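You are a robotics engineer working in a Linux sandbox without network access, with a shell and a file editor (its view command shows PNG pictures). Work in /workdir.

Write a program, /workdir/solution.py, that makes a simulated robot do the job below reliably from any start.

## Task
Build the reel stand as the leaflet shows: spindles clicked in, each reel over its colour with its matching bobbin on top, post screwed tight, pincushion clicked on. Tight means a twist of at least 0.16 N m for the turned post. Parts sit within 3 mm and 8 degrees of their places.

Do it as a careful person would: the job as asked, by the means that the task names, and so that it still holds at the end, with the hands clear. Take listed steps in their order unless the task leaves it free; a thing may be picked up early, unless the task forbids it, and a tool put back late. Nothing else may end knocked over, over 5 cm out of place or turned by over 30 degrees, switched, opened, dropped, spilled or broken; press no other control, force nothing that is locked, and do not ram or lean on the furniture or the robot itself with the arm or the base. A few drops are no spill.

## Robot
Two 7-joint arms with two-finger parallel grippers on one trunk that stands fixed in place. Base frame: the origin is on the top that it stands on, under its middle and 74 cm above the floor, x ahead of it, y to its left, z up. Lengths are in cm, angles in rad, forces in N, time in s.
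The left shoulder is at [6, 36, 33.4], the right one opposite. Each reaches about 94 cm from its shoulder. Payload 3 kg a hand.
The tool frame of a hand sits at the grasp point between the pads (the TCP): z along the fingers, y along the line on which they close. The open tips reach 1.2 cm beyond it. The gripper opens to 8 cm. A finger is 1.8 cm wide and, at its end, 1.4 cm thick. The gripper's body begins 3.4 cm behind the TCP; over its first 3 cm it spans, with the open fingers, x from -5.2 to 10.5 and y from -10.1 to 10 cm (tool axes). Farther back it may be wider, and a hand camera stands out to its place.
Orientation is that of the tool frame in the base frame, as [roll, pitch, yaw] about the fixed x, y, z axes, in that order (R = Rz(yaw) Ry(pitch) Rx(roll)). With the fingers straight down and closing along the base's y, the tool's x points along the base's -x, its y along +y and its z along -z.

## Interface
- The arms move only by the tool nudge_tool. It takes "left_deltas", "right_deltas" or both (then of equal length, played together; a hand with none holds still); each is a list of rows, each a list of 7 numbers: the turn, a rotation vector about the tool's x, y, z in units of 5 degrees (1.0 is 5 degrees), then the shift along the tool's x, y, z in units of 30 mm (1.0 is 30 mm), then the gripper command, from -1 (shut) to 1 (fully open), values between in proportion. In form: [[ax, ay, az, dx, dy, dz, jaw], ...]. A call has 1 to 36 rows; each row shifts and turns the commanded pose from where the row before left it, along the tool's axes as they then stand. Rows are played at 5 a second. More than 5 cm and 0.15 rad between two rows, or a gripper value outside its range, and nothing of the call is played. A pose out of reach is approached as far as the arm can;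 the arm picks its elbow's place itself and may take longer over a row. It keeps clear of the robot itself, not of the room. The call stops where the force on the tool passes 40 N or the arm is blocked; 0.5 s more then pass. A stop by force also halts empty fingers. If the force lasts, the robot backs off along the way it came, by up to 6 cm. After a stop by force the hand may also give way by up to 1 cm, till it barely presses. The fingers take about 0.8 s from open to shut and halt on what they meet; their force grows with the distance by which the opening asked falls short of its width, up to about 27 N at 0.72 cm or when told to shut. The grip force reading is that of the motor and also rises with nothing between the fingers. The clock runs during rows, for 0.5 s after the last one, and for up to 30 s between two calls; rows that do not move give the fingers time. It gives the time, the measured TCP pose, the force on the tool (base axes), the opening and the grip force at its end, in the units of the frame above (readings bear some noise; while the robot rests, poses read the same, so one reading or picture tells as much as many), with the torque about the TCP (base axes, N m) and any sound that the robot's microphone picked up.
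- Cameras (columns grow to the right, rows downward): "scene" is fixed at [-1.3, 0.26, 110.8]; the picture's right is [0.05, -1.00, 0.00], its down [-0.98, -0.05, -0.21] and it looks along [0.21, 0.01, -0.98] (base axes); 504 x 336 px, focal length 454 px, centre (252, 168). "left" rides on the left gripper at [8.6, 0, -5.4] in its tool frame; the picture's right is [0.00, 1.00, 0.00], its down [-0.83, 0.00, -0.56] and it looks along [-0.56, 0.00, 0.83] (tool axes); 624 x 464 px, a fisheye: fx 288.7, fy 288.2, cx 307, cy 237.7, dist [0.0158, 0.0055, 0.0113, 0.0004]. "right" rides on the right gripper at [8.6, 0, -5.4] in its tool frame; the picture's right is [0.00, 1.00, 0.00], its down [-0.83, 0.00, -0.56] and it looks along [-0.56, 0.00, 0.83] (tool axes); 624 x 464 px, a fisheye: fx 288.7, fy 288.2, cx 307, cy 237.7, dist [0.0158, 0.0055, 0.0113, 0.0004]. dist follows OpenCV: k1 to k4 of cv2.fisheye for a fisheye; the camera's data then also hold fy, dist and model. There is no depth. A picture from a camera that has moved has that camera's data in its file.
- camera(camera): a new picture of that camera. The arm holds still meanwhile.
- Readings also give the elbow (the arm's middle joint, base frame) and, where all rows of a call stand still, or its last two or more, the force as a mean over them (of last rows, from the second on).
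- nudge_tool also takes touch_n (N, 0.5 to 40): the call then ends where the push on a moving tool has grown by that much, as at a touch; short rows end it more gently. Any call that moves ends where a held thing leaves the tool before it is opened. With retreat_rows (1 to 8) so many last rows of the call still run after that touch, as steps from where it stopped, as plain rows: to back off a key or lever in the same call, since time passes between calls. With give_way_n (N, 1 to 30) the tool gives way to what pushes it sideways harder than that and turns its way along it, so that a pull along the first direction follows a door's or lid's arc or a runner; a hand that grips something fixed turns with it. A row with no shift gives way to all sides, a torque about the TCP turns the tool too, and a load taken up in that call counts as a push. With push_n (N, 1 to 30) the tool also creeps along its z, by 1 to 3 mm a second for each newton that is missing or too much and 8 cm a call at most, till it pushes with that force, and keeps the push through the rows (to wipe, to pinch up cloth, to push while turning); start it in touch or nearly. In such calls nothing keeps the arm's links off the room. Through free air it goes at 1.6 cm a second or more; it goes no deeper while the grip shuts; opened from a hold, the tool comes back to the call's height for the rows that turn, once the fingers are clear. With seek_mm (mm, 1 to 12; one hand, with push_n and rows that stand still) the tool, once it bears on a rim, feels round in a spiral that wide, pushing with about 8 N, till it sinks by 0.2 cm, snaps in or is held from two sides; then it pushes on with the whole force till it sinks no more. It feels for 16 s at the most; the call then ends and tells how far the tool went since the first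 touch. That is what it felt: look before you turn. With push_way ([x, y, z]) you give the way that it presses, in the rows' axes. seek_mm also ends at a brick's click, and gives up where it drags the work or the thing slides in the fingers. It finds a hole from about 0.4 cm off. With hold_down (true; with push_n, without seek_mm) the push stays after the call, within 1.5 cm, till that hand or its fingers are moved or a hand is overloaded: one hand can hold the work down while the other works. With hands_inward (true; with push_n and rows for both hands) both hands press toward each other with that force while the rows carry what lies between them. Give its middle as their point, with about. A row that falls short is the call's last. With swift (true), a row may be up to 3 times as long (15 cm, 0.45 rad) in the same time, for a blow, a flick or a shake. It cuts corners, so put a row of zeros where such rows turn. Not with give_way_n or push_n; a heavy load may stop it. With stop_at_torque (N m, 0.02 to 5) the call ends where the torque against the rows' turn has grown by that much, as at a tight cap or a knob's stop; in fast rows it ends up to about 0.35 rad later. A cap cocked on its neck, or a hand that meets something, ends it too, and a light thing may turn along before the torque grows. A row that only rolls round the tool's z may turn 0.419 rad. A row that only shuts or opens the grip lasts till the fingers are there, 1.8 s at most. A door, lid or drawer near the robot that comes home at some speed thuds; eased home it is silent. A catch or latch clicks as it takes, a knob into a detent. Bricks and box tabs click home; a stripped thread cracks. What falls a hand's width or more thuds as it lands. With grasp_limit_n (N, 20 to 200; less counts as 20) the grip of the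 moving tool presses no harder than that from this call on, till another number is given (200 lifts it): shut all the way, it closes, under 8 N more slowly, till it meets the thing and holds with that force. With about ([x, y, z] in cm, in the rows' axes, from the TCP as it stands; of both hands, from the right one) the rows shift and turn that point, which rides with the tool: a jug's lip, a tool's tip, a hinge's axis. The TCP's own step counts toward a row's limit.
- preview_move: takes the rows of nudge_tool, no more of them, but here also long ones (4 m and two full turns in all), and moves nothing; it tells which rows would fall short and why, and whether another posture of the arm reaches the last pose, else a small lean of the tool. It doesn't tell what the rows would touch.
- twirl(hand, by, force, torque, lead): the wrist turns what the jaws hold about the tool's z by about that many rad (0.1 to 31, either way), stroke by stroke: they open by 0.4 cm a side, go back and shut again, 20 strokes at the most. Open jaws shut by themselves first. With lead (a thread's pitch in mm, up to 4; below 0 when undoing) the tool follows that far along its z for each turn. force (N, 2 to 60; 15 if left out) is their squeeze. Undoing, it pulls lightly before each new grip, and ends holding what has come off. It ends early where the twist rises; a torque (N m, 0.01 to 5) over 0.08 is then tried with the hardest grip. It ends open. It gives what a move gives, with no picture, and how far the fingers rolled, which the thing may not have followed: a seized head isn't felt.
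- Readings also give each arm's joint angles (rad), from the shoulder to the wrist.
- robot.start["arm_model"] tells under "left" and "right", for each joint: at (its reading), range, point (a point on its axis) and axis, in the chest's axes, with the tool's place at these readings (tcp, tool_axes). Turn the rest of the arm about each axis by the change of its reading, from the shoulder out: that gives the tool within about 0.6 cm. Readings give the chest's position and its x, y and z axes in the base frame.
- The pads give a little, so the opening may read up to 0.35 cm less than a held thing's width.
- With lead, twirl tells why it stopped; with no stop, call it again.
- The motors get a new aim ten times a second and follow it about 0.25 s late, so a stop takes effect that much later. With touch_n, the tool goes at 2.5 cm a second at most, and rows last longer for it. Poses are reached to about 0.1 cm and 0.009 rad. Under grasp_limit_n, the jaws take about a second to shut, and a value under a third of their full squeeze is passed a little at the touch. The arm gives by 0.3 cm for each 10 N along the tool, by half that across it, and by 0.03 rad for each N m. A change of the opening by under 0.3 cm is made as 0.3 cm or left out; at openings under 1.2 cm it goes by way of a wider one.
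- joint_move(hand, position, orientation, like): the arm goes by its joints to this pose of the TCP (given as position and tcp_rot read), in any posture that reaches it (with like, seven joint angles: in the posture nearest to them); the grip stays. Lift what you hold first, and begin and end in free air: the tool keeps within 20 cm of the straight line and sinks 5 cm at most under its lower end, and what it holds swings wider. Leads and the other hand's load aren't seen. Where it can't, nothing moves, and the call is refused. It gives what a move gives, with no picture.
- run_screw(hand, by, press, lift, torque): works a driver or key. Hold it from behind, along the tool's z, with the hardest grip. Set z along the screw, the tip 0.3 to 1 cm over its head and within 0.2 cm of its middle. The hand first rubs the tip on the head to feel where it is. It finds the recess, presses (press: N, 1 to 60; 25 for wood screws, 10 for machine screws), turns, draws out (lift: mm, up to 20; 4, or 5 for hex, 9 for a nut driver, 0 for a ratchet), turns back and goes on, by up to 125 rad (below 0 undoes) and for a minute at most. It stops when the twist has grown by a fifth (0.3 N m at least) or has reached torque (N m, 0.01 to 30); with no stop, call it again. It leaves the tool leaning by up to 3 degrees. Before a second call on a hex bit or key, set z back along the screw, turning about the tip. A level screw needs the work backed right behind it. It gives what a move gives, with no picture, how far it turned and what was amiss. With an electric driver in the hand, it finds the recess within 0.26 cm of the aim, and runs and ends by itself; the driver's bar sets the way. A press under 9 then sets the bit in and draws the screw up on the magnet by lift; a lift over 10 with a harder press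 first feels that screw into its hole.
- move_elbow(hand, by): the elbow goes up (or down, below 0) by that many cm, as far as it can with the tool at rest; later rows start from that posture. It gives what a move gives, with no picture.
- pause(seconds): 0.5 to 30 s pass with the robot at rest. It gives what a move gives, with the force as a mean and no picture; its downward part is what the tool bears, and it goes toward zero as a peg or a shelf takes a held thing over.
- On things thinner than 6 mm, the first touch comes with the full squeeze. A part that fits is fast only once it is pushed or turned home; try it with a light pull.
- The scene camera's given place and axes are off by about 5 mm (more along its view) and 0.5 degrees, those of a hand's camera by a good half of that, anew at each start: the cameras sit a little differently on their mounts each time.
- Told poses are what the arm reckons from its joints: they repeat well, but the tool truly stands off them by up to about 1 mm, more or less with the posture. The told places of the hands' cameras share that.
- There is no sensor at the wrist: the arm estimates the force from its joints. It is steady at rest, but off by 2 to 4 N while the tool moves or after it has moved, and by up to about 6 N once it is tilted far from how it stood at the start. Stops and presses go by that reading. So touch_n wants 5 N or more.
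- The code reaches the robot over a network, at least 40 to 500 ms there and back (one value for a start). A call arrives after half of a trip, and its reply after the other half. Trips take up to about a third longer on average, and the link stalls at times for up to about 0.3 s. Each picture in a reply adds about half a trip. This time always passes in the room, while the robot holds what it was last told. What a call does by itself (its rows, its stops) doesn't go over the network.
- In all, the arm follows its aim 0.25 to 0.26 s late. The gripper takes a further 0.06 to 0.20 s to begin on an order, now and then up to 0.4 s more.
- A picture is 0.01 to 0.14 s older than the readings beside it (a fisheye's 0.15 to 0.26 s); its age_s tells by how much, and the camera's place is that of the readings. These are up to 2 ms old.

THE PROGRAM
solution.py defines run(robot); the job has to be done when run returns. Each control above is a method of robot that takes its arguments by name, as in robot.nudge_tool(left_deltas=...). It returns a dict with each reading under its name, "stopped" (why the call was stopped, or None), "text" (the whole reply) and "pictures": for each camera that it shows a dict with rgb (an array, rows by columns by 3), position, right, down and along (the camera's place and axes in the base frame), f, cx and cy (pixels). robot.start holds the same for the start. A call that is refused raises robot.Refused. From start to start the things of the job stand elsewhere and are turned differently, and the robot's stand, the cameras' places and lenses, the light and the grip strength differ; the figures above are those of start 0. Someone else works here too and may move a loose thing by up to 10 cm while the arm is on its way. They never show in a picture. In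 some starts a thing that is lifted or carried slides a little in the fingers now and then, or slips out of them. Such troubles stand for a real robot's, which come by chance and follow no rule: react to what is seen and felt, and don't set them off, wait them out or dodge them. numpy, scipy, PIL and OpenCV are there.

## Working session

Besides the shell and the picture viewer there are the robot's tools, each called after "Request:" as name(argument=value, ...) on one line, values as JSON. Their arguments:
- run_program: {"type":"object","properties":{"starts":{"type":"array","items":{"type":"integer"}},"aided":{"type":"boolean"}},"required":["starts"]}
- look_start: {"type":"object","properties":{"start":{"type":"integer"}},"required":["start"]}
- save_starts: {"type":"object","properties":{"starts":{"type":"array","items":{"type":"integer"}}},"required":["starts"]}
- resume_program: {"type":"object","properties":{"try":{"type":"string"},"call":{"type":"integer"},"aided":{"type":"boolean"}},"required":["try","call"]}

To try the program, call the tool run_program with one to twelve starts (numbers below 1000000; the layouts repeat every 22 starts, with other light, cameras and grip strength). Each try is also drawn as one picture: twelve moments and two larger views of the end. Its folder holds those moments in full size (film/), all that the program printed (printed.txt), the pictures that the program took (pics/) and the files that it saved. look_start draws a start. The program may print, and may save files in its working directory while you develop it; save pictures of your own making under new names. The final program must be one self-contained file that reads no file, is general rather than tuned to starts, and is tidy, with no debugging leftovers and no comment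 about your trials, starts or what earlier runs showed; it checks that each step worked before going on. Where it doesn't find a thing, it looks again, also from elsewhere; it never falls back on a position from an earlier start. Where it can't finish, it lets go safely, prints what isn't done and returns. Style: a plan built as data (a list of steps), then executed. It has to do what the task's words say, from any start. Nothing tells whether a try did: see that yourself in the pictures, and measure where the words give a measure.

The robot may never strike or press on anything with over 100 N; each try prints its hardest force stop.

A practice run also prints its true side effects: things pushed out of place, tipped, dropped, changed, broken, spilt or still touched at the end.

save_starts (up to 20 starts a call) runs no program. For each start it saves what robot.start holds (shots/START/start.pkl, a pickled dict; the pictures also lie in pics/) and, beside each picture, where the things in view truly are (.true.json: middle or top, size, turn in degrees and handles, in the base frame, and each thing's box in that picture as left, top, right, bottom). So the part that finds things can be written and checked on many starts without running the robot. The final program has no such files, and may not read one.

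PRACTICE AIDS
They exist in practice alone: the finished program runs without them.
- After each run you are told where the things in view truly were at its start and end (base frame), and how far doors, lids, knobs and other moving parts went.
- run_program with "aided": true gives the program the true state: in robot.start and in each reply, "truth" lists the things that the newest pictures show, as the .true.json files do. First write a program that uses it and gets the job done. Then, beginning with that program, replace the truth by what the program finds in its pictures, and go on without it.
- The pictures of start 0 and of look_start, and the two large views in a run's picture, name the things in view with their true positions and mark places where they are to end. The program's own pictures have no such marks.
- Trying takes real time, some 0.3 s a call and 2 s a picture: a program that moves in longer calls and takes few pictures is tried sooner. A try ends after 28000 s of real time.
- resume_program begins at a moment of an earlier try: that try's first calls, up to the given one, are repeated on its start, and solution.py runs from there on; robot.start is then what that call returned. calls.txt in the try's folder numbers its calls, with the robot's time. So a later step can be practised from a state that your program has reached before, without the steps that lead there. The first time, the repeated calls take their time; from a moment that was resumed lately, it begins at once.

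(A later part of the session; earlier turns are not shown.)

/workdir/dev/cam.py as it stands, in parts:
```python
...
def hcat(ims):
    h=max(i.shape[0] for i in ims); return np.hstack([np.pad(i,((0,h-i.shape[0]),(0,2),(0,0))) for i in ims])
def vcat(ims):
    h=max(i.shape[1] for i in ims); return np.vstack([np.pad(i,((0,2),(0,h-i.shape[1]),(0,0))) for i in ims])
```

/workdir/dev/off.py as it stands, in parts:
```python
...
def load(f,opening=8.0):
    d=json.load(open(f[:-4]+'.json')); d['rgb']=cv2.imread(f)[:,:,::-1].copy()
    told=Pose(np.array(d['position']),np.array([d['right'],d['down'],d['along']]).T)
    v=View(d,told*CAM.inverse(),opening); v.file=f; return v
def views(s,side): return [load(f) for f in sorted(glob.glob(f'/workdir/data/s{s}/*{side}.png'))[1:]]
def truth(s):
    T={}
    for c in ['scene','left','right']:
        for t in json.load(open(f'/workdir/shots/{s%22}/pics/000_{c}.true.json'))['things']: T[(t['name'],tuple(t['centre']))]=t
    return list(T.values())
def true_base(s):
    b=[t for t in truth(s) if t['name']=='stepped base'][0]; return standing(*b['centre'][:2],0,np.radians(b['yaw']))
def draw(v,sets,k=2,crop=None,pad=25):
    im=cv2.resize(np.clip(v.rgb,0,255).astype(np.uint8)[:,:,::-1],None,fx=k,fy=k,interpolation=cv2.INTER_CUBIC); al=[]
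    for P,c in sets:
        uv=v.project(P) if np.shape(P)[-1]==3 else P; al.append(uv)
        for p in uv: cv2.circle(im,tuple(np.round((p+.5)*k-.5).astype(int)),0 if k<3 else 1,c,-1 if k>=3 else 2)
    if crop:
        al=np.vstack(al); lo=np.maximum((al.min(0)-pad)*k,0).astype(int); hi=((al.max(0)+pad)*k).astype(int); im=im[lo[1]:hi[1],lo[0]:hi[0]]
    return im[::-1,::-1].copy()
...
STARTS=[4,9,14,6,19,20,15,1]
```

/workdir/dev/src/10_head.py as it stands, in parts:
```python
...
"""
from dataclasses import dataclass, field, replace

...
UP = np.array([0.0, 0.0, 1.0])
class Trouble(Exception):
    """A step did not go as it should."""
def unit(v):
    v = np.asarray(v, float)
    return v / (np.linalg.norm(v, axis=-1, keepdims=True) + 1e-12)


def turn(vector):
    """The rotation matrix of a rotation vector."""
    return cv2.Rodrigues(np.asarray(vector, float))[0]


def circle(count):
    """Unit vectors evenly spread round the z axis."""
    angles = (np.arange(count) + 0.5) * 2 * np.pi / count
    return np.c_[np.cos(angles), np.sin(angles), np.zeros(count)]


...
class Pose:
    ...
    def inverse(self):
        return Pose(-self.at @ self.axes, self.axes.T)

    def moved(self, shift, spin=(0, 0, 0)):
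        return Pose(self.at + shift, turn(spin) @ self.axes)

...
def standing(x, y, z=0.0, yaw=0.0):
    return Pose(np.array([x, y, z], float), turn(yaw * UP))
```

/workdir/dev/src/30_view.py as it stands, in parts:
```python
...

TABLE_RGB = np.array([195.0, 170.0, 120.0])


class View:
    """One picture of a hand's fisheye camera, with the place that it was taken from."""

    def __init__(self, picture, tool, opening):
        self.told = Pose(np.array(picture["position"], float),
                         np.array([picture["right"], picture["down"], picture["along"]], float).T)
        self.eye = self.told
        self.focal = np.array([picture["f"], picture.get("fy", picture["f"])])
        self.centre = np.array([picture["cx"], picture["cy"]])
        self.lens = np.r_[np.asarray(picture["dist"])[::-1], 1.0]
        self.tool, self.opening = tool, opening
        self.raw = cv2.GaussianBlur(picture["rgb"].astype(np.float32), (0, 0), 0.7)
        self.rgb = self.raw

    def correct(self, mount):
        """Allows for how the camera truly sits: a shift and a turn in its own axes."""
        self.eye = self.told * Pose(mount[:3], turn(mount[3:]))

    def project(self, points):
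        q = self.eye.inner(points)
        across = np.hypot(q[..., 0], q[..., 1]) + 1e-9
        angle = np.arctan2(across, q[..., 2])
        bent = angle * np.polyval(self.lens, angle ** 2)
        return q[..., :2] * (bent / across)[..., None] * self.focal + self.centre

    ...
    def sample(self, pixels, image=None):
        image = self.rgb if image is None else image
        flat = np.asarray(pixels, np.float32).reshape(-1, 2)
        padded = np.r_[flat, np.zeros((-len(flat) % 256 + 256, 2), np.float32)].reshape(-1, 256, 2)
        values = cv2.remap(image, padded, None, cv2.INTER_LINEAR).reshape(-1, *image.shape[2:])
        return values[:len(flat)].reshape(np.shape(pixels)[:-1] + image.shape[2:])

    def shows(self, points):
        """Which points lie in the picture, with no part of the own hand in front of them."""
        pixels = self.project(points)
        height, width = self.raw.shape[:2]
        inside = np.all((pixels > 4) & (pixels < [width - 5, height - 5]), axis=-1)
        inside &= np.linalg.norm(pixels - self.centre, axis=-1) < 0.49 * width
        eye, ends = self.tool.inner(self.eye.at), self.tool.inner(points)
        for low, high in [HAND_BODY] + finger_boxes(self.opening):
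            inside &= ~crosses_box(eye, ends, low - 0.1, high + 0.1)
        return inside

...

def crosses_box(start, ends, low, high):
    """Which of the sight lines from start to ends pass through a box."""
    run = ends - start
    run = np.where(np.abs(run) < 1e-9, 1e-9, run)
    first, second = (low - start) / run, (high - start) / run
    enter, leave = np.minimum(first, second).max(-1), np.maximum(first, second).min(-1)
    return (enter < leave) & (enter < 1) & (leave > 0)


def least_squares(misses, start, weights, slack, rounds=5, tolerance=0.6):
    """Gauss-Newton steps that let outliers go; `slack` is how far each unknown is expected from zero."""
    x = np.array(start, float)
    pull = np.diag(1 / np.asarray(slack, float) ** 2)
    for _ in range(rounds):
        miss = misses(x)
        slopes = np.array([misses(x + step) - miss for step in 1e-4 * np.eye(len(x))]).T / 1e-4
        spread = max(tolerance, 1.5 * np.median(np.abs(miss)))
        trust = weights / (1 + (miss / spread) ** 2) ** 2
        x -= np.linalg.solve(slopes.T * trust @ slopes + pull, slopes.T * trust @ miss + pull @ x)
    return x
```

View /workdir/tmp/a.jpg

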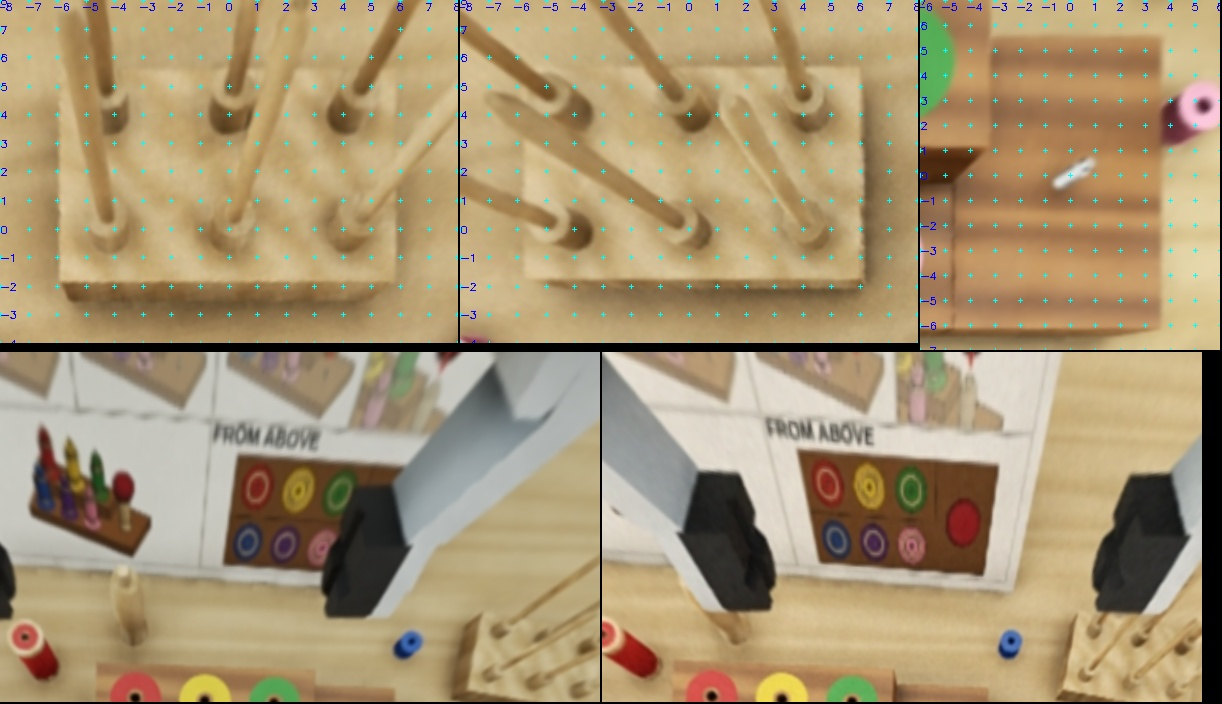

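```bash
cd /workdir; cat > dev/src/20_shapes.py <<'EOF'
# ---------------------------------------------------------------- shapes

def crosses_box(start, ends, low, high):
    """Which of the sight lines from start to ends pass through a box."""
    run = ends - start
    run = np.where(np.abs(run) < 1e-9, 1e-9, run)
    first, second = (low - start) / run, (high - start) / run
    enter, leave = np.minimum(first, second).max(-1), np.maximum(first, second).min(-1)
    return (enter < leave) & (enter < 1) & (leave > 0)


def rim(radius, centre):
    """Points and tangents of a level circle."""
    out = circle(int(np.clip(24 * radius, 12, 40)))
    return centre + radius * out, np.cross(UP, out)


def joined(pairs):
    return tuple(np.vstack(part) for part in zip(*pairs))


class Lathe:
    """A part that is round about its z axis.

    The profile lists (radius, height) from the foot up. Rims are the circles that show as edges,
    `paint` numbers the profile's coloured stretches, and `grip` is the TCP's height on the part.
    """

    def __init__(self, name, profile, rims, paint=(), grip=0.0):
        self.name, self.grip = name, grip
        self.profile = np.array(profile, float)
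        self.radius, self.height = self.profile.max(axis=0)
        self.rims = joined(rim(radius, height * UP) for radius, height in rims)
        patches = []
        for k, (start, end) in enumerate(zip(self.profile, self.profile[1:])):
            length = np.linalg.norm(end - start)
            count = int(np.ceil(length / 0.3))
            normal = unit([end[1] - start[1], start[0] - end[0]])
            patches += [(*(start + (end - start) * (i + 0.5) / count), *normal, length / count, k in paint)
                        for i in range(count)]
        self.bands = np.array(patches)
        out = circle(12)
        self.cloud = np.vstack([r * out + z * UP for r, z in self.bands[:, :2]])
        self.normals = np.vstack([across * out + up * UP for across, up in self.bands[:, 2:4]])
        self.areas = np.repeat(self.bands[:, 0] * self.bands[:, 4], len(out))
        self.painted = np.repeat(self.bands[:, 5] > 0, len(out))

    def radius_at(self, heights):
        return np.interp(heights, self.profile[:, 1] + 1e-6 * np.arange(len(self.profile)), self.profile[:, 0])

    def hides(self, eye, points, skip=0.25):
        towards = unit(eye - points)
        nearest = np.maximum(((0.5 * self.height * UP - points) * towards).sum(-1), 0)
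        half = np.hypot(self.radius, self.height / 2)
        runs = np.maximum(nearest[:, None] - half, skip) + np.arange(0, 2 * half, 0.2)
        along = points[:, None] + runs[..., None] * towards[:, None]
        return (np.hypot(along[..., 0], along[..., 1]) < self.radius_at(along[..., 2]) - 0.03).any(axis=1)

    def outline(self, eye):
        """The rims and the silhouette that can be seen from the eye, as points and tangents."""
        radius, height, across, up = self.bands[self.bands[:, 2] > 0.15, :4].T
        cosine = (across * radius - up * (eye[2] - height)) / (across * np.hypot(eye[0], eye[1]) + 1e-9)
        pairs = [self.rims]
        for side in (-1, 1):
            angle = np.arctan2(eye[1], eye[0]) + side * np.arccos(np.clip(cosine, -1, 1))
            out = np.c_[np.cos(angle), np.sin(angle), 0 * angle]
            points = radius[:, None] * out + height[:, None] * UP
            tangents = unit(np.cross(across[:, None] * out + up[:, None] * UP, eye - points))
            pairs.append((points[np.abs(cosine) < 1], tangents[np.abs(cosine) < 1]))
        points, tangents = joined(pairs)
        seen = ~self.hides(eye, points)
        return points[seen], tangents[seen]


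class Blocks:
    """A thing made of boxes, each given by two corners; their top edges and the marks show as edges."""

    def __init__(self, name, boxes, marks=()):
        self.name = name
        self.boxes = [(np.array(low, float), np.array(high, float)) for low, high in boxes]
        self.radius = max(np.abs(np.array(box)[:, :2]).max() for box in self.boxes)
        self.height = max(high[2] for _, high in self.boxes)
        edges, cloud = list(marks), []
        for low, high in self.boxes:
            corners = np.array([[low[0], low[1]], [high[0], low[1]], [high[0], high[1]], [low[0], high[1]]])
            corners = np.c_[corners, np.full(4, high[2])]
            for start, end in zip(corners, np.roll(corners, 1, axis=0)):
                points = np.linspace(start, end, int(np.linalg.norm(end - start) / 0.6) + 2)[1:-1]
                edges.append((points, np.tile(unit(end - start), (len(points), 1))))
            spans = [np.linspace(a, b, int((b - a) / 0.8) + 2) for a, b in zip(low, high)]
            grid = np.stack(np.meshgrid(*spans), -1).reshape(-1, 3)
            cloud.append(grid[(np.isclose(grid, low) | np.isclose(grid, high)).any(axis=1)])
        self.edges, self.cloud = joined(edges), np.vstack(cloud)

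    def hides(self, eye, points):
        return np.any([crosses_box(eye, points, low + 0.03, high - 0.03) for low, high in self.boxes], axis=0)

    def outline(self, eye):
        seen = ~self.hides(eye, self.edges[0])
        return self.edges[0][seen], self.edges[1][seen]


# The places on the base and the rack are given in their own frames.
SOCKETS = {"red": (-10.25, 3.0, 4.8), "yellow": (-4.25, 3.0, 4.8), "green": (1.75, 3.0, 4.8),
           "blue": (-10.25, -3.0, 2.4), "purple": (-4.25, -3.0, 2.4), "pink": (1.75, -3.0, 2.4)}
STUD = (9.25, 0.0, 2.4)
RACK_SLOTS = [(x, y, 0.6) for x in (-2.1, 2.1) for y in (4.2, 0.0, -4.2)]
TENON, COLLAR_TOP, SHOULDER = 1.6, 2.6, 6.0

BASE = Blocks("base", [((-13.75, -6, 0), (13.75, 6, 2.4)), ((-13.75, 0, 2.4), (4.75, 6, 4.8))],
              [rim(radius, np.array(socket)) for socket in SOCKETS.values() for radius in (2.2,)])
RACK = Blocks("rack", [((-3.8, -5.9, 0), (3.8, 5.9, 2.2))])
LEAFLET = Blocks("leaflet", [((0, -19, -0.3), (28, 19, 0))])
LEAFLET_LEAN = 1.0
SPINDLE = Lathe("spindle", [(0, 0), (0.38, 0), (0.38, 1.6), (0.7, 1.6), (0.7, 2.6), (0.29, 2.6), (0.29, 9.2),
                            (0.17, 9.6), (0, 9.6)], rims=[(0.7, 1.6), (0.7, 2.6)], grip=8.6)
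REEL = Lathe("reel", [(0, 0), (1.55, 0), (1.55, 0.4), (1.45, 0.4), (1.45, 4.1), (1.55, 4.1), (1.55, 4.5),
                      (1.15, 4.5), (0.4, 4.5), (0, 4.5)],
             rims=[(1.55, 0), (1.55, 4.1), (1.55, 4.5), (1.15, 4.5), (0.36, 4.5)], paint=[3, 7], grip=4.2)
BOBBIN = Lathe("bobbin", [(0, 0), (1.05, 0), (1.05, 1.2), (0.35, 1.2), (0, 1.2)],
               rims=[(1.05, 0), (1.05, 1.2), (0.35, 1.2)], paint=[1, 2], grip=1.4)
POST = Lathe("post", [(0, 0), (1.45, 0), (1.45, 0.6), (1.05, 1.2), (1.3, 2.6), (1.35, 4.0), (1.3, 5.2), (1.15, 6.0),
                      (0.58, 6.0), (0.58, 7.0), (0, 7.0)], rims=[(1.45, 0), (1.15, 6.0), (0.58, 7.0)], grip=4.9)
CUSHION = Lathe("pincushion", [(0, 0), (1.5, 0), (1.6, 0.5), (2.15, 1.2), (2.45, 2.0), (2.45, 2.7), (2.15, 3.5),
                               (1.55, 4.15), (0.8, 4.5), (0, 4.6)], rims=[], paint=range(2, 9), grip=2.6)


@dataclass(eq=False)
class Thing:
    shape: object
    pose: Pose
    colour: str = ""
    fitted: bool = False

    @property
    def name(self):
        return f"{self.colour} {self.shape.name}".strip()

    @property
    def middle(self):
        return self.pose.outer(0.5 * self.shape.height * UP)

    def hides(self, eye, points):
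        return self.shape.hides(self.pose.inner(eye), self.pose.inner(points))


# The hand as boxes in the tool's frame: body, camera, its bracket, the box opposite, and the wrist.
HAND_BOXES = [(np.array(low), np.array(high)) for low, high in (
    ((-2.0, -10.3, -10.5), (2.0, 10.3, -3.35)), ((7.2, -1.7, -8.6), (11.1, 1.7, -5.0)),
    ((2.0, -1.7, -10.0), (7.2, 1.7, -7.0)), ((-5.5, -4.0, -8.5), (-2.0, 4.0, -4.6)),
    ((-3.2, -10.5, -12.5), (3.2, 10.5, -5.5)), ((-6.0, -6.0, -30.0), (6.0, 8.0, -10.5)))]


def finger_boxes(opening):
    """The two fingers as boxes in the tool's frame, each from the tip up."""
    boxes = []
    for inner, outer, top, bottom in ((0.0, 1.45, -0.6, 1.2), (0.75, 2.2, -1.5, -0.6), (1.5, 2.7, -3.4, -1.5)):
        near, far = opening / 2 + inner, opening / 2 + outer
        boxes.append((np.array([-0.95, near, top]), np.array([0.95, far, bottom])))
        boxes.append((np.array([-0.95, -far, top]), np.array([0.95, -near, bottom])))
    return boxes


EOF
python3 - <<'EOF'
s=open('dev/src/30_view.py').read()
a=s.index('def crosses_box'); b=s.index('def least_squares')
s=s[:a]+s[b:]
s=s.replace("[HAND_BODY] + finger_boxes","HAND_BOXES[:1] + finger_boxes")
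s=s.replace("""TABLE_RGB = np.array([195.0, 170.0, 120.0])
""","""TABLE_RGB = np.array([195.0, 170.0, 120.0])
# Hue (middle and half range, in degrees), saturation (least, most) and least brightness of each colour.
COLOURS = {"red": (0, 14, 0.52, 1.1, 0.15), "yellow": (53, 9, 0.52, 1.1, 0.3), "green": (118, 40, 0.25, 1.1, 0.12),
           "blue": (220, 22, 0.25, 1.1, 0.1), "purple": (288, 33, 0.24, 1.1, 0.1), "pink": (352, 25, 0.11, 0.54, 0.4),
           "wood": (36, 10, 0.25, 0.8, 0.25), "white": (0, 200, -1.0, 0.2, 0.6)}
""")
s=s.replace("""        self.raw = cv2.GaussianBlur(picture["rgb"].astype(np.float32), (0, 0), 0.7)
        self.rgb = self.raw
""","""        self.rgb = cv2.GaussianBlur(picture["rgb"].astype(np.float32), (0, 0), 0.7)
        self.balance()
        self.hsv = cv2.cvtColor(self.rgb / 255, cv2.COLOR_RGB2HSV)
        self.shade = np.log(self.rgb[..., 1] + self.rgb[..., 2] + 20)
        self.masks = {}

    def balance(self):
        \"\"\"Takes out the camera's brightness and colour cast, going by the table's top.\"\"\"
        top = table_grid(1.0, (6, 46), (-36, 36))
        top = top[self.shows(top)]
        top = top[np.argsort(np.linalg.norm(top - self.eye.at, axis=1))[:1600]]
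        colours = self.sample(self.project(top)) + 1
        tint = (colours[:, 1] - colours[:, 2]) / colours[:, 1]
        wooden = (tint > 0.1) & (tint < 0.45) & (colours[:, 0] < 1.3 * colours[:, 1])
        if wooden.sum() > 50:
            self.rgb *= (TABLE_RGB / np.median(colours[wooden], axis=0)).astype(np.float32)

    def mask(self, colour):
        \"\"\"How much each pixel is of that colour, from 0 to 1.\"\"\"
        if colour not in self.masks:
            hue, half, least, most, dark = COLOURS[colour]
            h, s, v = cv2.split(self.hsv)
            inside = np.minimum.reduce([(half - np.abs((h - hue + 180) % 360 - 180)) / 6,
                                        (s - least) / 0.1, (most - s) / 0.1, (v - dark) / 0.1])
            self.masks[colour] = np.clip(0.5 + inside, 0, 1)
        return self.masks[colour]
""")
s=s.replace("self.raw.shape","self.rgb.shape")
s=s.replace("class View:",'''def table_grid(step, xs=(2, 60), ys=(-46, 46)):
    """Points spread evenly over the table's top."""
    x, y = np.meshgrid(np.arange(*xs, step), np.arange(*ys, step), indexing="ij")
    return np.c_[x.ravel(), y.ravel(), np.zeros(x.size)]


class View:''')
open('dev/src/30_view.py','w').write(s)
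EOF
cat > dev/src/40_find.py <<'EOF'
# ---------------------------------------------------------------- finding things

def open_to_view(view, points, others):
    """Which points neither the hand nor any of the other things hides."""
    seen = view.shows(points)
    if not seen.any():
        return seen
    centre = points.mean(axis=0)
    size = np.linalg.norm(points - centre, axis=1).max()
    line = view.eye.at - centre
    for other in others:
        nearest = centre + line * np.clip((other.middle - centre) @ line / (line @ line), 0, 1)
        if np.linalg.norm(other.middle - nearest) < size + 1.2 * other.shape.radius + other.shape.height / 2:
            seen[seen] = ~other.hides(view.eye.at, points[seen])
    return seen


def match_outlines(views, things, others, reach):
    """Pairs the things' visible edges with the pictures' edges, view by view."""
    matches = []
    for view in views:
        for thing in things:
            points, tangents = thing.shape.outline(thing.pose.inner(view.eye.at))
            points, tangents = thing.pose.outer(points), tangents @ thing.pose.axes.T
            seen = open_to_view(view, points, [other for other in [*things, *others] if other is not thing])
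            if seen.sum() >= 3:
                matches.append((view, points[seen], *view.edges(points[seen], tangents[seen], reach)))
    return matches


def edge_misses(matches, motion):
    return np.concatenate([((view.project(motion.outer(points)) - found) * normals).sum(axis=1)
                           for view, points, found, normals, _ in matches])


def edge_weights(matches):
    return np.concatenate([np.clip((match[4] - 1.0) / 7, 0, 1) for match in matches])


FLAT = (3, 3, 1e-4, 1e-4, 1e-4, 0.3)
UPRIGHT = (3, 3, 1e-4, 1e-4, 1e-4, 1e-4)


def fit(views, things, others=(), slack=UPRIGHT, reaches=(6, 3, 2), frame=None):
    """Moves the things together till their edges lie on the pictures'; gives the share that do.

    `slack` is how far they may shift along and turn about the axes of `frame`.
    """
    frame = frame or Pose(things[0].middle)
    x = np.zeros(6)

    def motion(values):
        return frame * Pose(values[:3], turn(values[3:])) * frame.inverse()

    for reach in reaches:
        matches = match_outlines(views, things, others, reach)
        if sum(len(match[1]) for match in matches) < 10:
            return 0.0
        undo = motion(x).inverse()
        x = least_squares(lambda values: edge_misses(matches, motion(values) * undo), x, edge_weights(matches), slack)
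        change = motion(x) * undo
        for thing in things:
            thing.pose = change * thing.pose
    return float(np.mean((np.abs(edge_misses(matches, change)) < 1.0) * edge_weights(matches)))


def seen_colour(views, points, colour, others=()):
    """How much the points are of that colour, over the views that show them."""
    total, count = np.zeros(len(points)), np.zeros(len(points))
    for view in views:
        seen = open_to_view(view, points, others)
        total += seen * view.sample(view.project(points), view.mask(colour))
        count += seen
    return total / np.maximum(count, 1), count


def best_layout(score, xs, ys, yaws, steps):
    """The standing pose that scores highest, where score(places, yaw) rates many places at once."""
    places = table_grid(steps, xs, ys)
    scores = np.array([score(places, yaw) for yaw in yaws])
    k, i = np.unravel_index(np.argmax(scores), scores.shape)
    return standing(*places[i], yaws[k]), scores[k, i]


class Chart:
    """Values on a grid over the table, to be read at any place."""

    def __init__(self, measure, step, xs=(2, 60), ys=(-46, 46), blur=0.0):
        self.step, self.corner = step, np.array([xs[0], ys[0]])
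        self.values = measure(table_grid(step, xs, ys)).reshape(len(np.arange(*xs, step)), -1).astype(np.float32)
        if blur:
            self.values = cv2.GaussianBlur(self.values, (0, 0), blur / step)

    def __call__(self, points):
        cells = np.clip(np.rint((points[..., :2] - self.corner) / self.step), 0, np.array(self.values.shape) - 1)
        return self.values[cells[..., 0].astype(int), cells[..., 1].astype(int)]


def find_base(views):
    """Finds the base by its six coloured discs."""
    charts = {colour: Chart(lambda grid: seen_colour(views, grid + socket[2] * UP, colour)[0], 0.3, blur=1.2)
              for colour, socket in SOCKETS.items()}

    def score(places, yaw):
        return np.mean([np.sqrt(charts[colour](places + turn(yaw * UP) @ socket))
                        for colour, socket in SOCKETS.items()], axis=0)

    pose, rating = best_layout(score, (8, 52), (-25, 25), np.arange(-np.pi, np.pi, 0.04), 0.4)
    base = Thing(BASE, pose)
    return base if rating > 0.5 and fit(views, [base], slack=FLAT, reaches=(8, 4, 2)) > 0.3 else None


def find_leaflet(views, others):
    """Finds the leaflet as the white board whose foot and sides border on the table."""
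    white = Chart(lambda grid: seen_colour(views, grid, "white", others)[0], 0.5, xs=(20, 80), blur=0.4)
    half = LEAFLET.boxes[0][1][1]
    across = np.linspace(1 - half, half - 1, 25)
    inside = [(0.7, y, 0) for y in across]
    outside = [(-0.7, y, 0) for y in across] + [(0.5, side * (half + gap), 0) for side in (-1, 1) for gap in (1, 2, 3)]

    def score(places, yaw):
        return sum(sign * white(places[:, None] + np.array(probes) @ turn(yaw * UP).T).mean(axis=1)
                   for sign, probes in ((1, inside), (-1, outside)))

    pose, rating = best_layout(score, (30, 70), (-25, 25), np.arange(-0.8, 0.8, 0.025), 0.5)
    leaflet = Thing(LEAFLET, pose * Pose(np.zeros(3), turn([0, -LEAFLET_LEAN, 0])))
    if rating < 0.3:
        return None
    fit(views, [leaflet], others, FLAT, (8, 4), frame=Pose(pose.at))
    return leaflet


def paint_score(views, shape, colour, feet, axes, others):
    """How well the part's colour fills, and keeps within, its outline for each place of its foot."""
    total, count = np.zeros(len(feet)), np.zeros(len(feet))
    middle = 0.5 * shape.height * axes[:, 2]
    cloud, normals = shape.cloud[::5] @ axes.T, shape.normals[::5] @ axes.T
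    areas, painted = shape.areas[::5], shape.painted[::5]
    for view in views:
        seen = open_to_view(view, feet + middle, others)
        if not seen.any():
            continue
        mask, towards = view.mask(colour), unit(view.eye.at - feet[seen] - middle)
        facing = np.maximum(towards @ normals.T, 0) * areas
        filled = view.sample(view.project(feet[seen, None] + cloud), mask)
        inside = (facing * filled * np.where(painted, 1, -0.5)).sum(axis=1) / (facing @ painted + 1e-6)
        first = unit(np.cross(towards, [0.6, 0.8, 0.0]))
        outward = circle(12)[:, :2] @ np.stack([first, np.cross(towards, first)], axis=1)
        around = feet[seen, None] + cloud[np.argmax(outward @ cloud.T, axis=2)] + 0.4 * outward
        outside = view.sample(view.project(around), mask).mean(axis=1)
        weight = np.linalg.norm(view.eye.at - feet[seen], axis=1) ** -2
        total[seen] += weight * (inside - 1.5 * outside)
        count[seen] += weight
    return total / (count + 1e-4)


def wood_score(views, shape, feet, axes, others):
    """How much a bare wooden part stands out, darker on both flanks, for each place of its foot."""
    total, count = np.zeros(len(feet)), np.zeros(len(feet))
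    axis, gap = axes[:, 2], min(0.8 * shape.radius_at(5.0), 0.35)
    for view in views:
        seen = open_to_view(view, feet + 0.6 * shape.height * axis, others)
        across = unit(np.cross(axis, feet[seen] - view.eye.at))
        contrast = []
        for height in np.linspace(0.3, 0.85, 6) * shape.height:
            centres, radius = feet[seen] + height * axis, shape.radius_at(height)
            shades = [view.sample(view.project(centres + offset * across), view.shade)
                      for offset in (-radius - gap, gap - radius, radius - gap, radius + gap)]
            wooden = view.sample(view.project(centres), view.mask("wood"))
            contrast.append(wooden * np.clip([shades[0] - shades[1], shades[3] - shades[2]], -0.1, 0.2) / 0.2)
        flanks = np.mean(contrast, axis=0)
        total[seen] += 0.7 * flanks.min(axis=0) + 0.3 * flanks.max(axis=0)
        count[seen] += 1
    return total / (count + 0.5)


def clear_of(points, things, margin):
    """Which points lie farther than the margin from all the things, seen from above."""
    clear = np.ones(len(points), bool)
    for thing in things:
        cloud = thing.pose.outer(thing.shape.cloud)[:, :2].astype(np.float32)
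        corners = cv2.convexHull(cloud)[:, 0]
        outward = unit((np.roll(corners, -1, axis=0) - corners) @ [[0, -1], [1, 0]])
        near = np.flatnonzero(np.all((points[:, :2] > cloud.min(0) - margin) & (points[:, :2] < cloud.max(0) + margin), 1))
        clear[near] &= ((points[near, None, :2] - corners) * outward).sum(-1).max(axis=1) > margin
    return clear


def find_part(views, shape, colour, others, xs=(2, 60), ys=(-46, 46)):
    """The likeliest place of an upright part on the table, and its rating."""
    feet = table_grid(0.25, xs, ys)
    feet = feet[clear_of(feet, others, 0.7 * shape.radius)]
    if colour:
        feet = feet[seen_colour(views, feet + 0.7 * shape.height * UP, colour, others)[0] > 0.25]
    if not len(feet):
        return None, 0.0
    scores = (paint_score(views, shape, colour, feet, np.eye(3), others) if colour
              else wood_score(views, shape, feet, np.eye(3), others))
    return Thing(shape, Pose(feet[np.argmax(scores)]), colour), scores.max()


def find_rack(views, slots, others):
    """Finds the rack by the spindles that stand in the given slots."""
    def measure(grid):
        return wood_score(views, SPINDLE, grid + slots[0][2] * UP, np.eye(3), others) * clear_of(grid, others, 1.5)

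    chart = Chart(measure, 0.2, xs=(12, 62), ys=(-46, 0), blur=0.15)

    def score(places, yaw):
        return chart(places[:, None] + np.array(slots) @ turn(yaw * UP).T).mean(axis=1)

    pose, rating = best_layout(score, (16, 58), (-44, -4), np.arange(-np.pi / 2, np.pi / 2, 0.05), 0.2)
    return Thing(RACK, pose), rating


EOF
cat > tmp/m.py <<'EOF'
exec(open('dev/off.py').read())
ims=[]
for s in STARTS:
    t0=time.time(); L=views(s,'left'); R=views(s,'right'); V=L[:2]+R[:2]; T={t['name']:t for t in truth(s)}
    base=find_base(V); tb=true_base(s); leaf=find_leaflet(V,[base]); things=[base,leaf]; out=[]
    for sh,cols in ((CUSHION,['red']),(REEL,SOCKETS),(BOBBIN,SOCKETS),(POST,[''])):
        for c in cols:
            p,sc=find_part(V,sh,c,things); q=fit(V,[p],things,reaches=(4,2)); things.append(p)
            e=np.linalg.norm(p.pose.at[:2]-T[p.name]['centre'][:2]) if p.name in T else -1
            out.append(f'{c[:2]}{sh.name[0]} {sc:.2f}/{e:.1f}')
    rack,sc=find_rack(V,RACK_SLOTS,things); sp=[Thing(SPINDLE,rack.pose*Pose(np.array(k))) for k in RACK_SLOTS]
    q=fit(V,[rack]+sp,things,FLAT,(3,2))
    e=[min(np.linalg.norm(p.pose.at[:2]-t['centre'][:2]) for p in sp) for t in truth(s) if t['name']=='spindle']
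    print(s,(base.pose.at-tb.at)[:2].round(1),' '.join(out),f'rack {sc:.2f} {q:.2f} {max(e):.1f}',round(time.time()-t0,1))
    things+=[rack]+sp
    if s in (4,19):
        for v in (L[0],R[0],load(f'data/s{s}/000_left.png') if s==4 else L[7]): ims.append(cv2.resize(draw(v,[(m[1],(0,0,255)) for m in match_outlines([v],things,[],2)]),None,fx=.42,fy=.42,interpolation=cv2.INTER_AREA))
cv2.imwrite('tmp/a.jpg',vcat([hcat(ims[:3]),hcat(ims[3:])]))
EOF
python3 tmp/m.py
```

```text
Traceback (most recent call last):
  File "/workdir/tmp/m.py", line 8, in <module>
    p,sc=find_part(V,sh,c,things); q=fit(V,[p],things,reaches=(4,2)); things.append(p)
                                     ~~~^^^^^^^^^^^^^^^^^^^^^^^^^^^^
  File "/workdir/dev/src/40_find.py", line 56, in fit
    matches = match_outlines(views, things, others, reach)
  File "/workdir/dev/src/40_find.py", line 23, in match_outlines
    points, tangents = thing.shape.outline(thing.pose.inner(view.eye.at))
                       ~~~~~~~~~~~~~~~~~~~^^^^^^^^^^^^^^^^^^^^^^^^^^^^^^^
  File "/workdir/dev/src/20_shapes.py", line 70, in outline
    points, tangents = joined(pairs)
    ^^^^^^^^^^^^^^^^
ValueError: not enough values to unpack (expected 2, got 0)
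```

View /workdir/tmp/a.jpg

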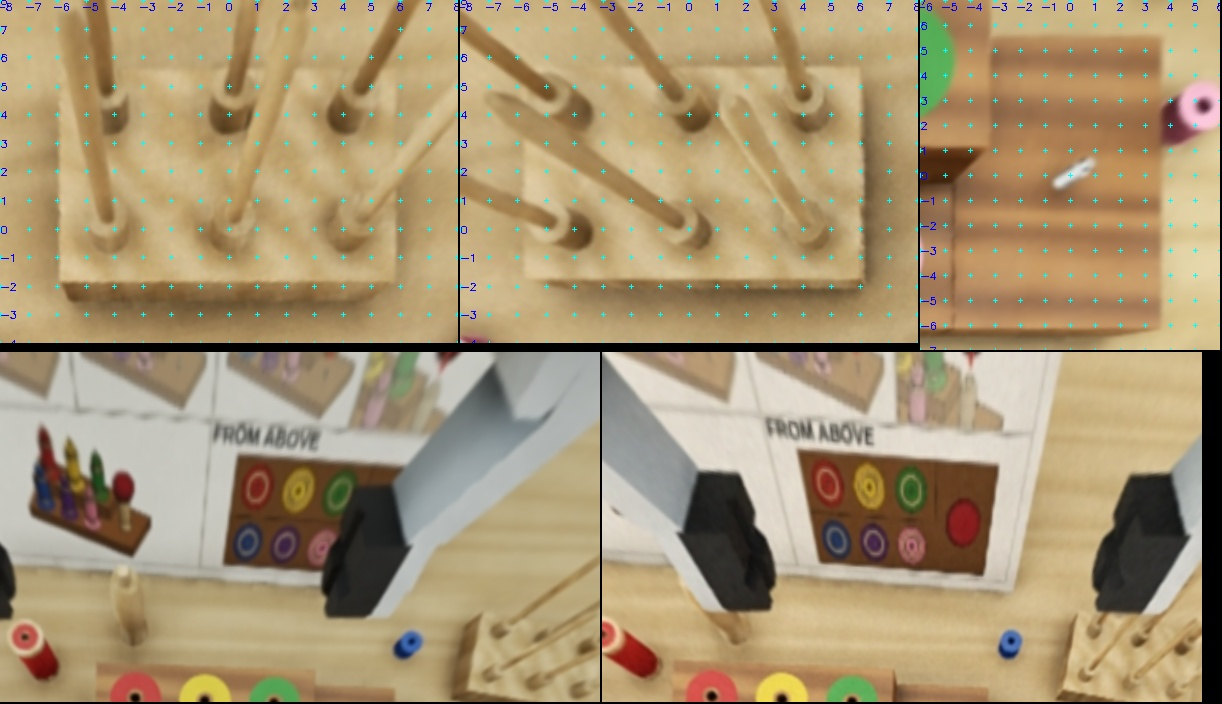

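```bash
cd /workdir; sed -i 's/rims=\[\], paint/rims=[(1.5, 0)], paint/' dev/src/20_shapes.py; python3 tmp/m.py
```

```text
4 [0.1 0.4] rep 0.65/-1.0 rer 0.66/0.5 yer 0.40/0.2 grr 0.69/0.4 blr 0.59/0.4 pur 0.55/0.3 pir 0.65/0.4 reb 0.77/0.1 yeb 0.68/0.2 grb 0.81/0.1 blb 0.68/0.1 pub 0.71/0.2 pib 0.79/0.1 p 0.58/-1.0 rack 0.38 0.60 0.2 26.6
9 [ 0.5 -0. ] rep 0.77/-1.0 rer 0.66/0.3 yer 0.33/0.4 grr 0.72/0.1 blr 0.67/0.2 pur 0.53/0.4 pir 0.67/0.2 reb 0.63/0.4 yeb 0.49/0.3 grb 0.64/0.4 blb 0.62/0.3 pub 0.57/0.3 pib 0.63/0.6 p 0.60/-1.0 rack 0.47 0.65 0.1 26.7
14 [-0.1  0.3] rep 0.72/-1.0 rer 0.67/0.3 yer 0.51/0.2 grr 0.72/0.2 blr 0.70/0.2 pur 0.66/0.3 pir 0.77/0.3 reb 0.68/0.1 yeb 0.70/0.1 grb 0.75/0.1 blb 0.68/0.1 pub 0.70/0.0 pib 0.74/0.1 p 0.51/-1.0 rack 0.37 0.66 0.1 27.9
6 [-0.1 -0.5] rep 0.69/-1.0 rer 0.69/0.7 yer 0.40/0.6 grr 0.67/0.8 blr 0.68/0.9 pur 0.57/0.7 pir 0.74/0.8 reb 0.74/0.4 yeb 0.67/0.2 grb 0.77/0.3 blb 0.72/0.3 pub 0.72/0.2 pib 0.67/0.4 p 0.47/-1.0 rack 0.34 0.55 0.3 26.6
19 [-0.2 -0.2] rep 0.58/-1.0 rer 0.45/0.5 yer 0.29/56.8 grr 0.58/0.4 blr 0.41/0.7 pur 0.42/0.8 pir 0.54/0.4 reb 0.67/0.4 yeb 0.20/54.9 grb 0.62/0.3 blb 0.46/0.5 pub 0.46/0.6 pib 0.54/0.4 p 0.64/-1.0 rack 0.37 0.63 0.6 30.6
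20 [0.  0.2] rep 0.68/-1.0 rer 0.62/0.6 yer 0.45/0.3 grr 0.55/0.5 blr 0.59/0.5 pur 0.51/0.4 pir 0.64/0.4 reb 0.65/0.1 yeb 0.52/0.2 grb 0.63/0.1 blb 0.69/0.1 pub 0.74/0.2 pib 0.73/0.0 p 0.48/-1.0 rack 0.34 0.65 0.6 27.3
15 [-0.   0.5] rep 0.70/-1.0 rer 0.55/0.5 yer 0.33/41.0 grr 0.65/0.3 blr 0.60/0.2 pur 0.58/0.5 pir 0.57/0.5 reb 0.64/0.3 yeb 0.14/45.1 grb 0.62/0.3 blb 0.66/0.2 pub 0.57/0.3 pib 0.62/0.2 p 0.64/-1.0 rack 0.42 0.46 0.4 24.4
1 [-0.  -0.2] rep 0.72/-1.0 rer 0.66/0.4 yer 0.42/0.2 grr 0.66/0.4 blr 0.58/0.3 pur 0.61/0.3 pir 0.65/0.3 reb 0.73/-1.0 yeb 0.67/0.2 grb 0.76/-1.0 blb 0.69/0.3 pub 0.71/0.2 pib 0.74/0.3 p 0.49/-1.0 rack 0.46 0.67 0.3 23.8
```

View /workdir/tmp/a.jpg

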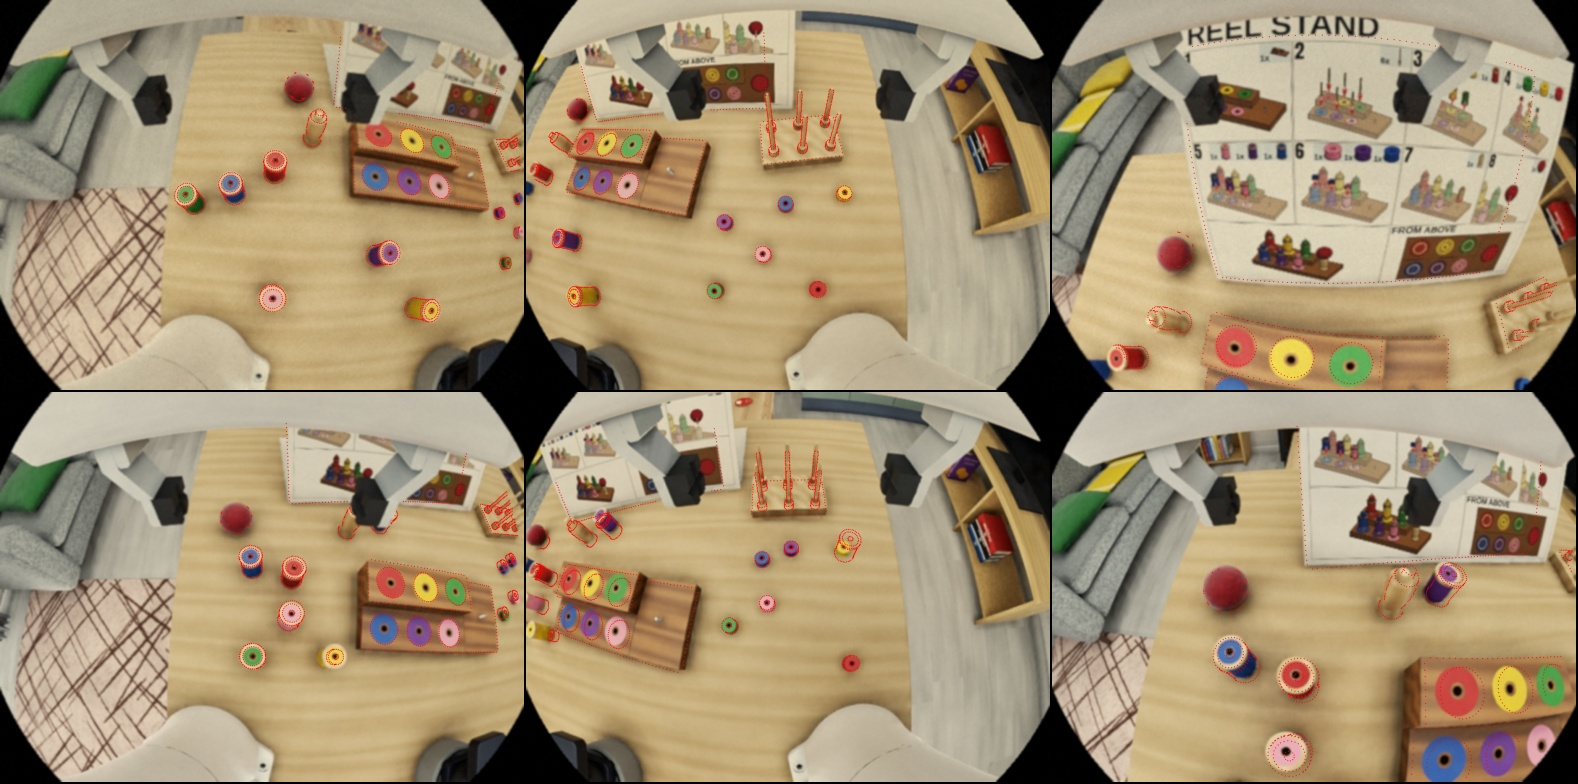

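```bash
cd /workdir
python3 - <<'EOF'
s=open('dev/src/30_view.py').read()
a=s.index('# Hue (middle'); b=s.index('def table_grid')
s=s[:a]+'''# Each colour's windows: hue (middle and half range, in degrees), saturation (least, most), least brightness.
COLOURS = {"red": [(0, 14, 0.52, 1.1, 0.15)], "yellow": [(54, 9, 0.48, 1.1, 0.3), (48, 9, 0.7, 1.1, 0.3)],
           "green": [(118, 40, 0.25, 1.1, 0.12)], "blue": [(220, 22, 0.25, 1.1, 0.1)],
           "purple": [(288, 33, 0.24, 1.1, 0.1)], "pink": [(352, 25, 0.11, 0.54, 0.4)],
           "wood": [(36, 10, 0.25, 0.8, 0.25)], "white": [(0, 200, -1.0, 0.2, 0.6)]}


'''+s[b:]
s=s.replace('''            hue, half, least, most, dark = COLOURS[colour]
            h, s, v = cv2.split(self.hsv)
            inside = np.minimum.reduce([(half - np.abs((h - hue + 180) % 360 - 180)) / 6,
                                        (s - least) / 0.1, (most - s) / 0.1, (v - dark) / 0.1])
            self.masks[colour] = np.clip(0.5 + inside, 0, 1)
''','''            h, s, v = cv2.split(self.hsv)
            inside = [np.minimum.reduce([(half - np.abs((h - hue + 180) % 360 - 180)) / 6,
                                         (s - least) / 0.1, (most - s) / 0.1, (v - dark) / 0.1])
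                      for hue, half, least, most, dark in COLOURS[colour]]
            self.masks[colour] = np.clip(0.5 + np.max(inside, axis=0), 0, 1)
''')
open('dev/src/30_view.py','w').write(s)
s=open('dev/src/20_shapes.py').read()
s=s.replace("((0, -19, -0.3), (28, 19, 0))","((0, -21, -0.3), (30, 21, 0))")
open('dev/src/20_shapes.py','w').write(s)
s=open('dev/src/10_head.py').read()
s=s.replace("from dataclasses import dataclass, field, replace","import time\nfrom dataclasses import dataclass, field, replace")
open('dev/src/10_head.py','w').write(s)
s=open('dev/src/40_find.py').read()
s=s.replace('def seen_colour(','''def calibrate(views, base):
    """Works out how a camera sits on its hand, from views of the base from several sides."""
    x = np.zeros(12)

    def apply(values):
        for view in views:
            view.correct(values[:6])
        return base.pose * Pose(values[6:9], turn(values[9:])) * base.pose.inverse()

    for reach in (10, 6, 3, 2):
        placed = apply(x)
        matches = match_outlines(views, [replace(base, pose=placed * base.pose)], [], reach)
        x = least_squares(lambda values: edge_misses(matches, apply(values) * placed.inverse()), x,
                          edge_weights(matches), [1] * 3 + [0.03] * 3 + [3, 3, 0.003, 0.001, 0.001, 0.3])
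    misses = edge_misses(matches, apply(x) * placed.inverse())
    return x[:6], float(np.median(np.abs(misses)))


def seen_colour(''')
open('dev/src/40_find.py','w').write(s)
EOF
cat > dev/src/50_arm.py <<'EOF'
# ---------------------------------------------------------------- arms

def hand_pose(at, yaw=0.0, tilt=0.0):
    """Fingers down and the camera facing along yaw; a tilt above zero swings the fingers forward."""
    return Pose(np.array(at, float), turn(yaw * UP) @ turn([0, -tilt, 0]) @ np.diag([-1.0, 1.0, -1.0]))


def yaw_of(pose):
    return np.arctan2(-pose.axes[0, 1], pose.axes[1, 1])


def spin_between(first, second):
    """The rotation vector, in the first pose's axes, that turns it into the second."""
    return Rotation.from_matrix(first.axes.T @ second.axes).as_rotvec()


def steps_along(start, waypoints, step, swing=0.14):
    """Poses along straight lines through the waypoints."""
    poses = []
    for end in waypoints:
        spin, shift = spin_between(start, end), end.at - start.at
        count = int(np.ceil(max(np.linalg.norm(shift) / step, np.linalg.norm(spin) / swing, 1e-6)))
        poses += [Pose(start.at + shift * k / count, start.axes @ turn(spin * k / count)) for k in range(1, count + 1)]
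        start = end
    return poses


class Arm:
    def __init__(self, robot, side):
        self.robot, self.side = robot, side
        self.sign = 1 if side == "left" else -1
        self.foot = np.array([*robot.start["arm_model"][side]["point"][0][:2], 0.0])
        self.mount = np.zeros(6)
        self.read(robot.start)
        self.aim, self.asked = self.pose, self.opening

    def read(self, reply):
        self.reply = reply
        self.pose = Pose(np.array(reply[f"{self.side}_position"], float),
                         Rotation.from_euler("xyz", reply[f"{self.side}_tcp_rot"]).as_matrix())
        self.opening = reply[f"{self.side}_gripper_width"]
        self.force = np.array(reply[f"{self.side}_contact_force"], float)
        return reply

    def rows(self, poses):
        rows, last = [], self.aim
        for pose in poses:
            rows.append([*map(float, np.degrees(spin_between(last, pose)) / 5), *map(float, last.inner(pose.at) / 3),
                         float(np.clip(self.asked / 4 - 1, -1, 1))])
            last = pose
        return {f"{self.side}_deltas": rows}

    def move(self, *waypoints, step=4.0, rest=0, **options):
        """Goes through the waypoints; tells whether the call ran to its end."""
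        poses = steps_along(self.aim, waypoints, step) + [waypoints[-1]] * rest
        for first in range(0, len(poses), 36):
            batch = poses[first:first + 36]
            self.read(self.robot.nudge_tool(**self.rows(batch), **options))
            self.aim = batch[-1]
            trace(self, options)
            if self.reply["stopped"] or "push_n" in options:
                self.aim = self.pose
            if self.reply["stopped"]:
                return False
        return True

    def travel(self, *waypoints, step=4.0, **options):
        """A move through free air, which has to arrive."""
        arrived = self.move(*waypoints, step=step, **options)
        strayed = np.linalg.norm(self.pose.at - self.aim.at) > 0.5 or np.linalg.norm(spin_between(self.pose, self.aim)) > 0.04
        if not arrived or strayed:
            self.aim = self.pose
            raise Trouble(f"the {self.side} arm did not get where it was sent ({self.reply['stopped']})")

    def reaches(self, waypoints):
        poses = steps_along(self.aim, waypoints, 30.0, 1.0)
        return "fall short" not in self.robot.preview_move(**self.rows(poses))["text"]

    def jaws(self, opening, **options):
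        self.asked = opening
        self.move(self.aim, **options)

    def look(self):
        """A picture taken once the arm has come to rest."""
        self.read(self.robot.pause(seconds=0.5))
        view = View(self.robot.camera(camera=self.side)["pictures"][self.side], self.pose, self.opening)
        view.correct(self.mount)
        return view


EOF
cat > dev/trace.py <<'EOF'
np.set_printoptions(precision=3,suppress=True,linewidth=220)
def trace(arm, options=None):
    r=arm.reply
    extra=[l for l in r['text'].split('\n') if not l.startswith(('left','right','chest','t:'))]
    print(f"   [{r['t']}] {arm.side[0]} {arm.pose.at} err {(arm.pose.at-arm.aim.at).round(2)} {arm.aim.axes@spin_between(arm.aim,arm.pose)} f {arm.force} w {arm.opening} {options or ''} {r['stopped'] or ''} {' | '.join(extra)}")
EOF
cat > dev/exp.sh <<'EOF'
#!/bin/sh
cd /workdir; cat dev/src/[1-5]*.py dev/trace.py - > solution.py
EOF
chmod +x dev/exp.sh; dev/exp.sh <<'EOF'
def run(robot):
    L,R=Arm(robot,'left'),Arm(robot,'right')
    for A in (R,L): A.travel(hand_pose([*A.pose.at[:2],38]),hand_pose([32,55*A.sign,36]))
    V=[]
    for A in (R,L):
        v=[]
        for y in (27,8): A.travel(hand_pose([26,y*A.sign,26],0,-.25)); v.append(A.look())
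        base=find_base(v); c=base.pose.outer([-4.25,0,0])
        for y,z in ((0.9,17),(0,14),(-0.9,17),(-1.8,17),(-2.7,20)):
            A.travel(hand_pose(c+z*UP,y*A.sign)); v.append(A.look())
        A.mount,e=calibrate(v,base); print('mount',A.mount,e,'near only',calibrate(v[2:],base)); 
        for w in v:
            w.correct(A.mount); b=replace(base); q=fit([w],[b],slack=(3,3,3,1e-4,1e-4,.3)); print(b.pose.outer([-4.25,0,0]),yaw_of(b.pose),q)
        V+=v[:2]
        A.travel(hand_pose(c+26*UP,-1.2*A.sign),hand_pose([32,(55 if A is R else 20)*A.sign,36]))
    base=find_base(V); leaf=find_leaflet(V,[base]); rack,sc=find_rack(V,RACK_SLOTS,[base,leaf])
    sp=[Thing(SPINDLE,rack.pose*Pose(np.array(k))) for k in RACK_SLOTS]; fit(V,[rack]+sp,[base],FLAT,(3,2))
    A=L; A.jaws(2.6); left=list(sp); done=[]
    for s,col in zip(sp[:4],SOCKETS):
        yaw=-0.6
        A.travel(hand_pose([*s.pose.at[:2],24],yaw),hand_pose(s.pose.at+12*UP,yaw)); v=A.look()
        q=fit([v],[rack]+left,[base],(3,3,3,1e-4,1e-4,.3),(5,3,2)); print('rack',s.pose.at,q)
        t=replace(s); q=fit([v],[t],[rack]+[o for o in left if o is not s],reaches=(2,2)); print('alone',t.pose.at,q)
        g=hand_pose(s.pose.at+8.6*UP,yaw); A.travel(g.moved(2.5*UP),g,step=1); A.look(); A.jaws(0); held=A.pose.inverse()*s.pose; left.remove(s)
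        A.travel(g.moved(3*UP),step=1); A.travel(g.moved(15*UP))
        h=base.pose.outer(SOCKETS[col]); A.travel(hand_pose([*h[:2],24],yaw),hand_pose(h+10.5*UP,yaw)); v=A.look()
        s.pose=A.pose*held
        q=fit([v],[base],done+[s],(3,3,3,1e-4,1e-4,.3),(5,3,2)); h=base.pose.outer(SOCKETS[col]); print('hole',h,q)
        t=replace(s); q=fit([v],[t],[],(3,3,3,.01,.01,1e-4),(4,2,2)); print('held',held.at,(A.pose.inverse()*t.pose).at,t.pose.axis,q)
        A.travel(hand_pose(h+9*UP,yaw),step=.5); A.look()
        A.move(hand_pose(h+6.6*UP,yaw),step=.3,touch_n=8); A.look()
        A.move(A.aim,rest=14,push_n=25); A.look()
        A.jaws(2.6); A.move(A.aim.moved(5*UP)); A.look(); s.pose=Pose(h-1.6*UP); done.append(s)
        print([t for t in A.reply.get('truth',[]) if t['name']=='spindle'])
        A.travel(hand_pose([*h[:2],24],yaw))
EOF
```

```text
(no output)
```

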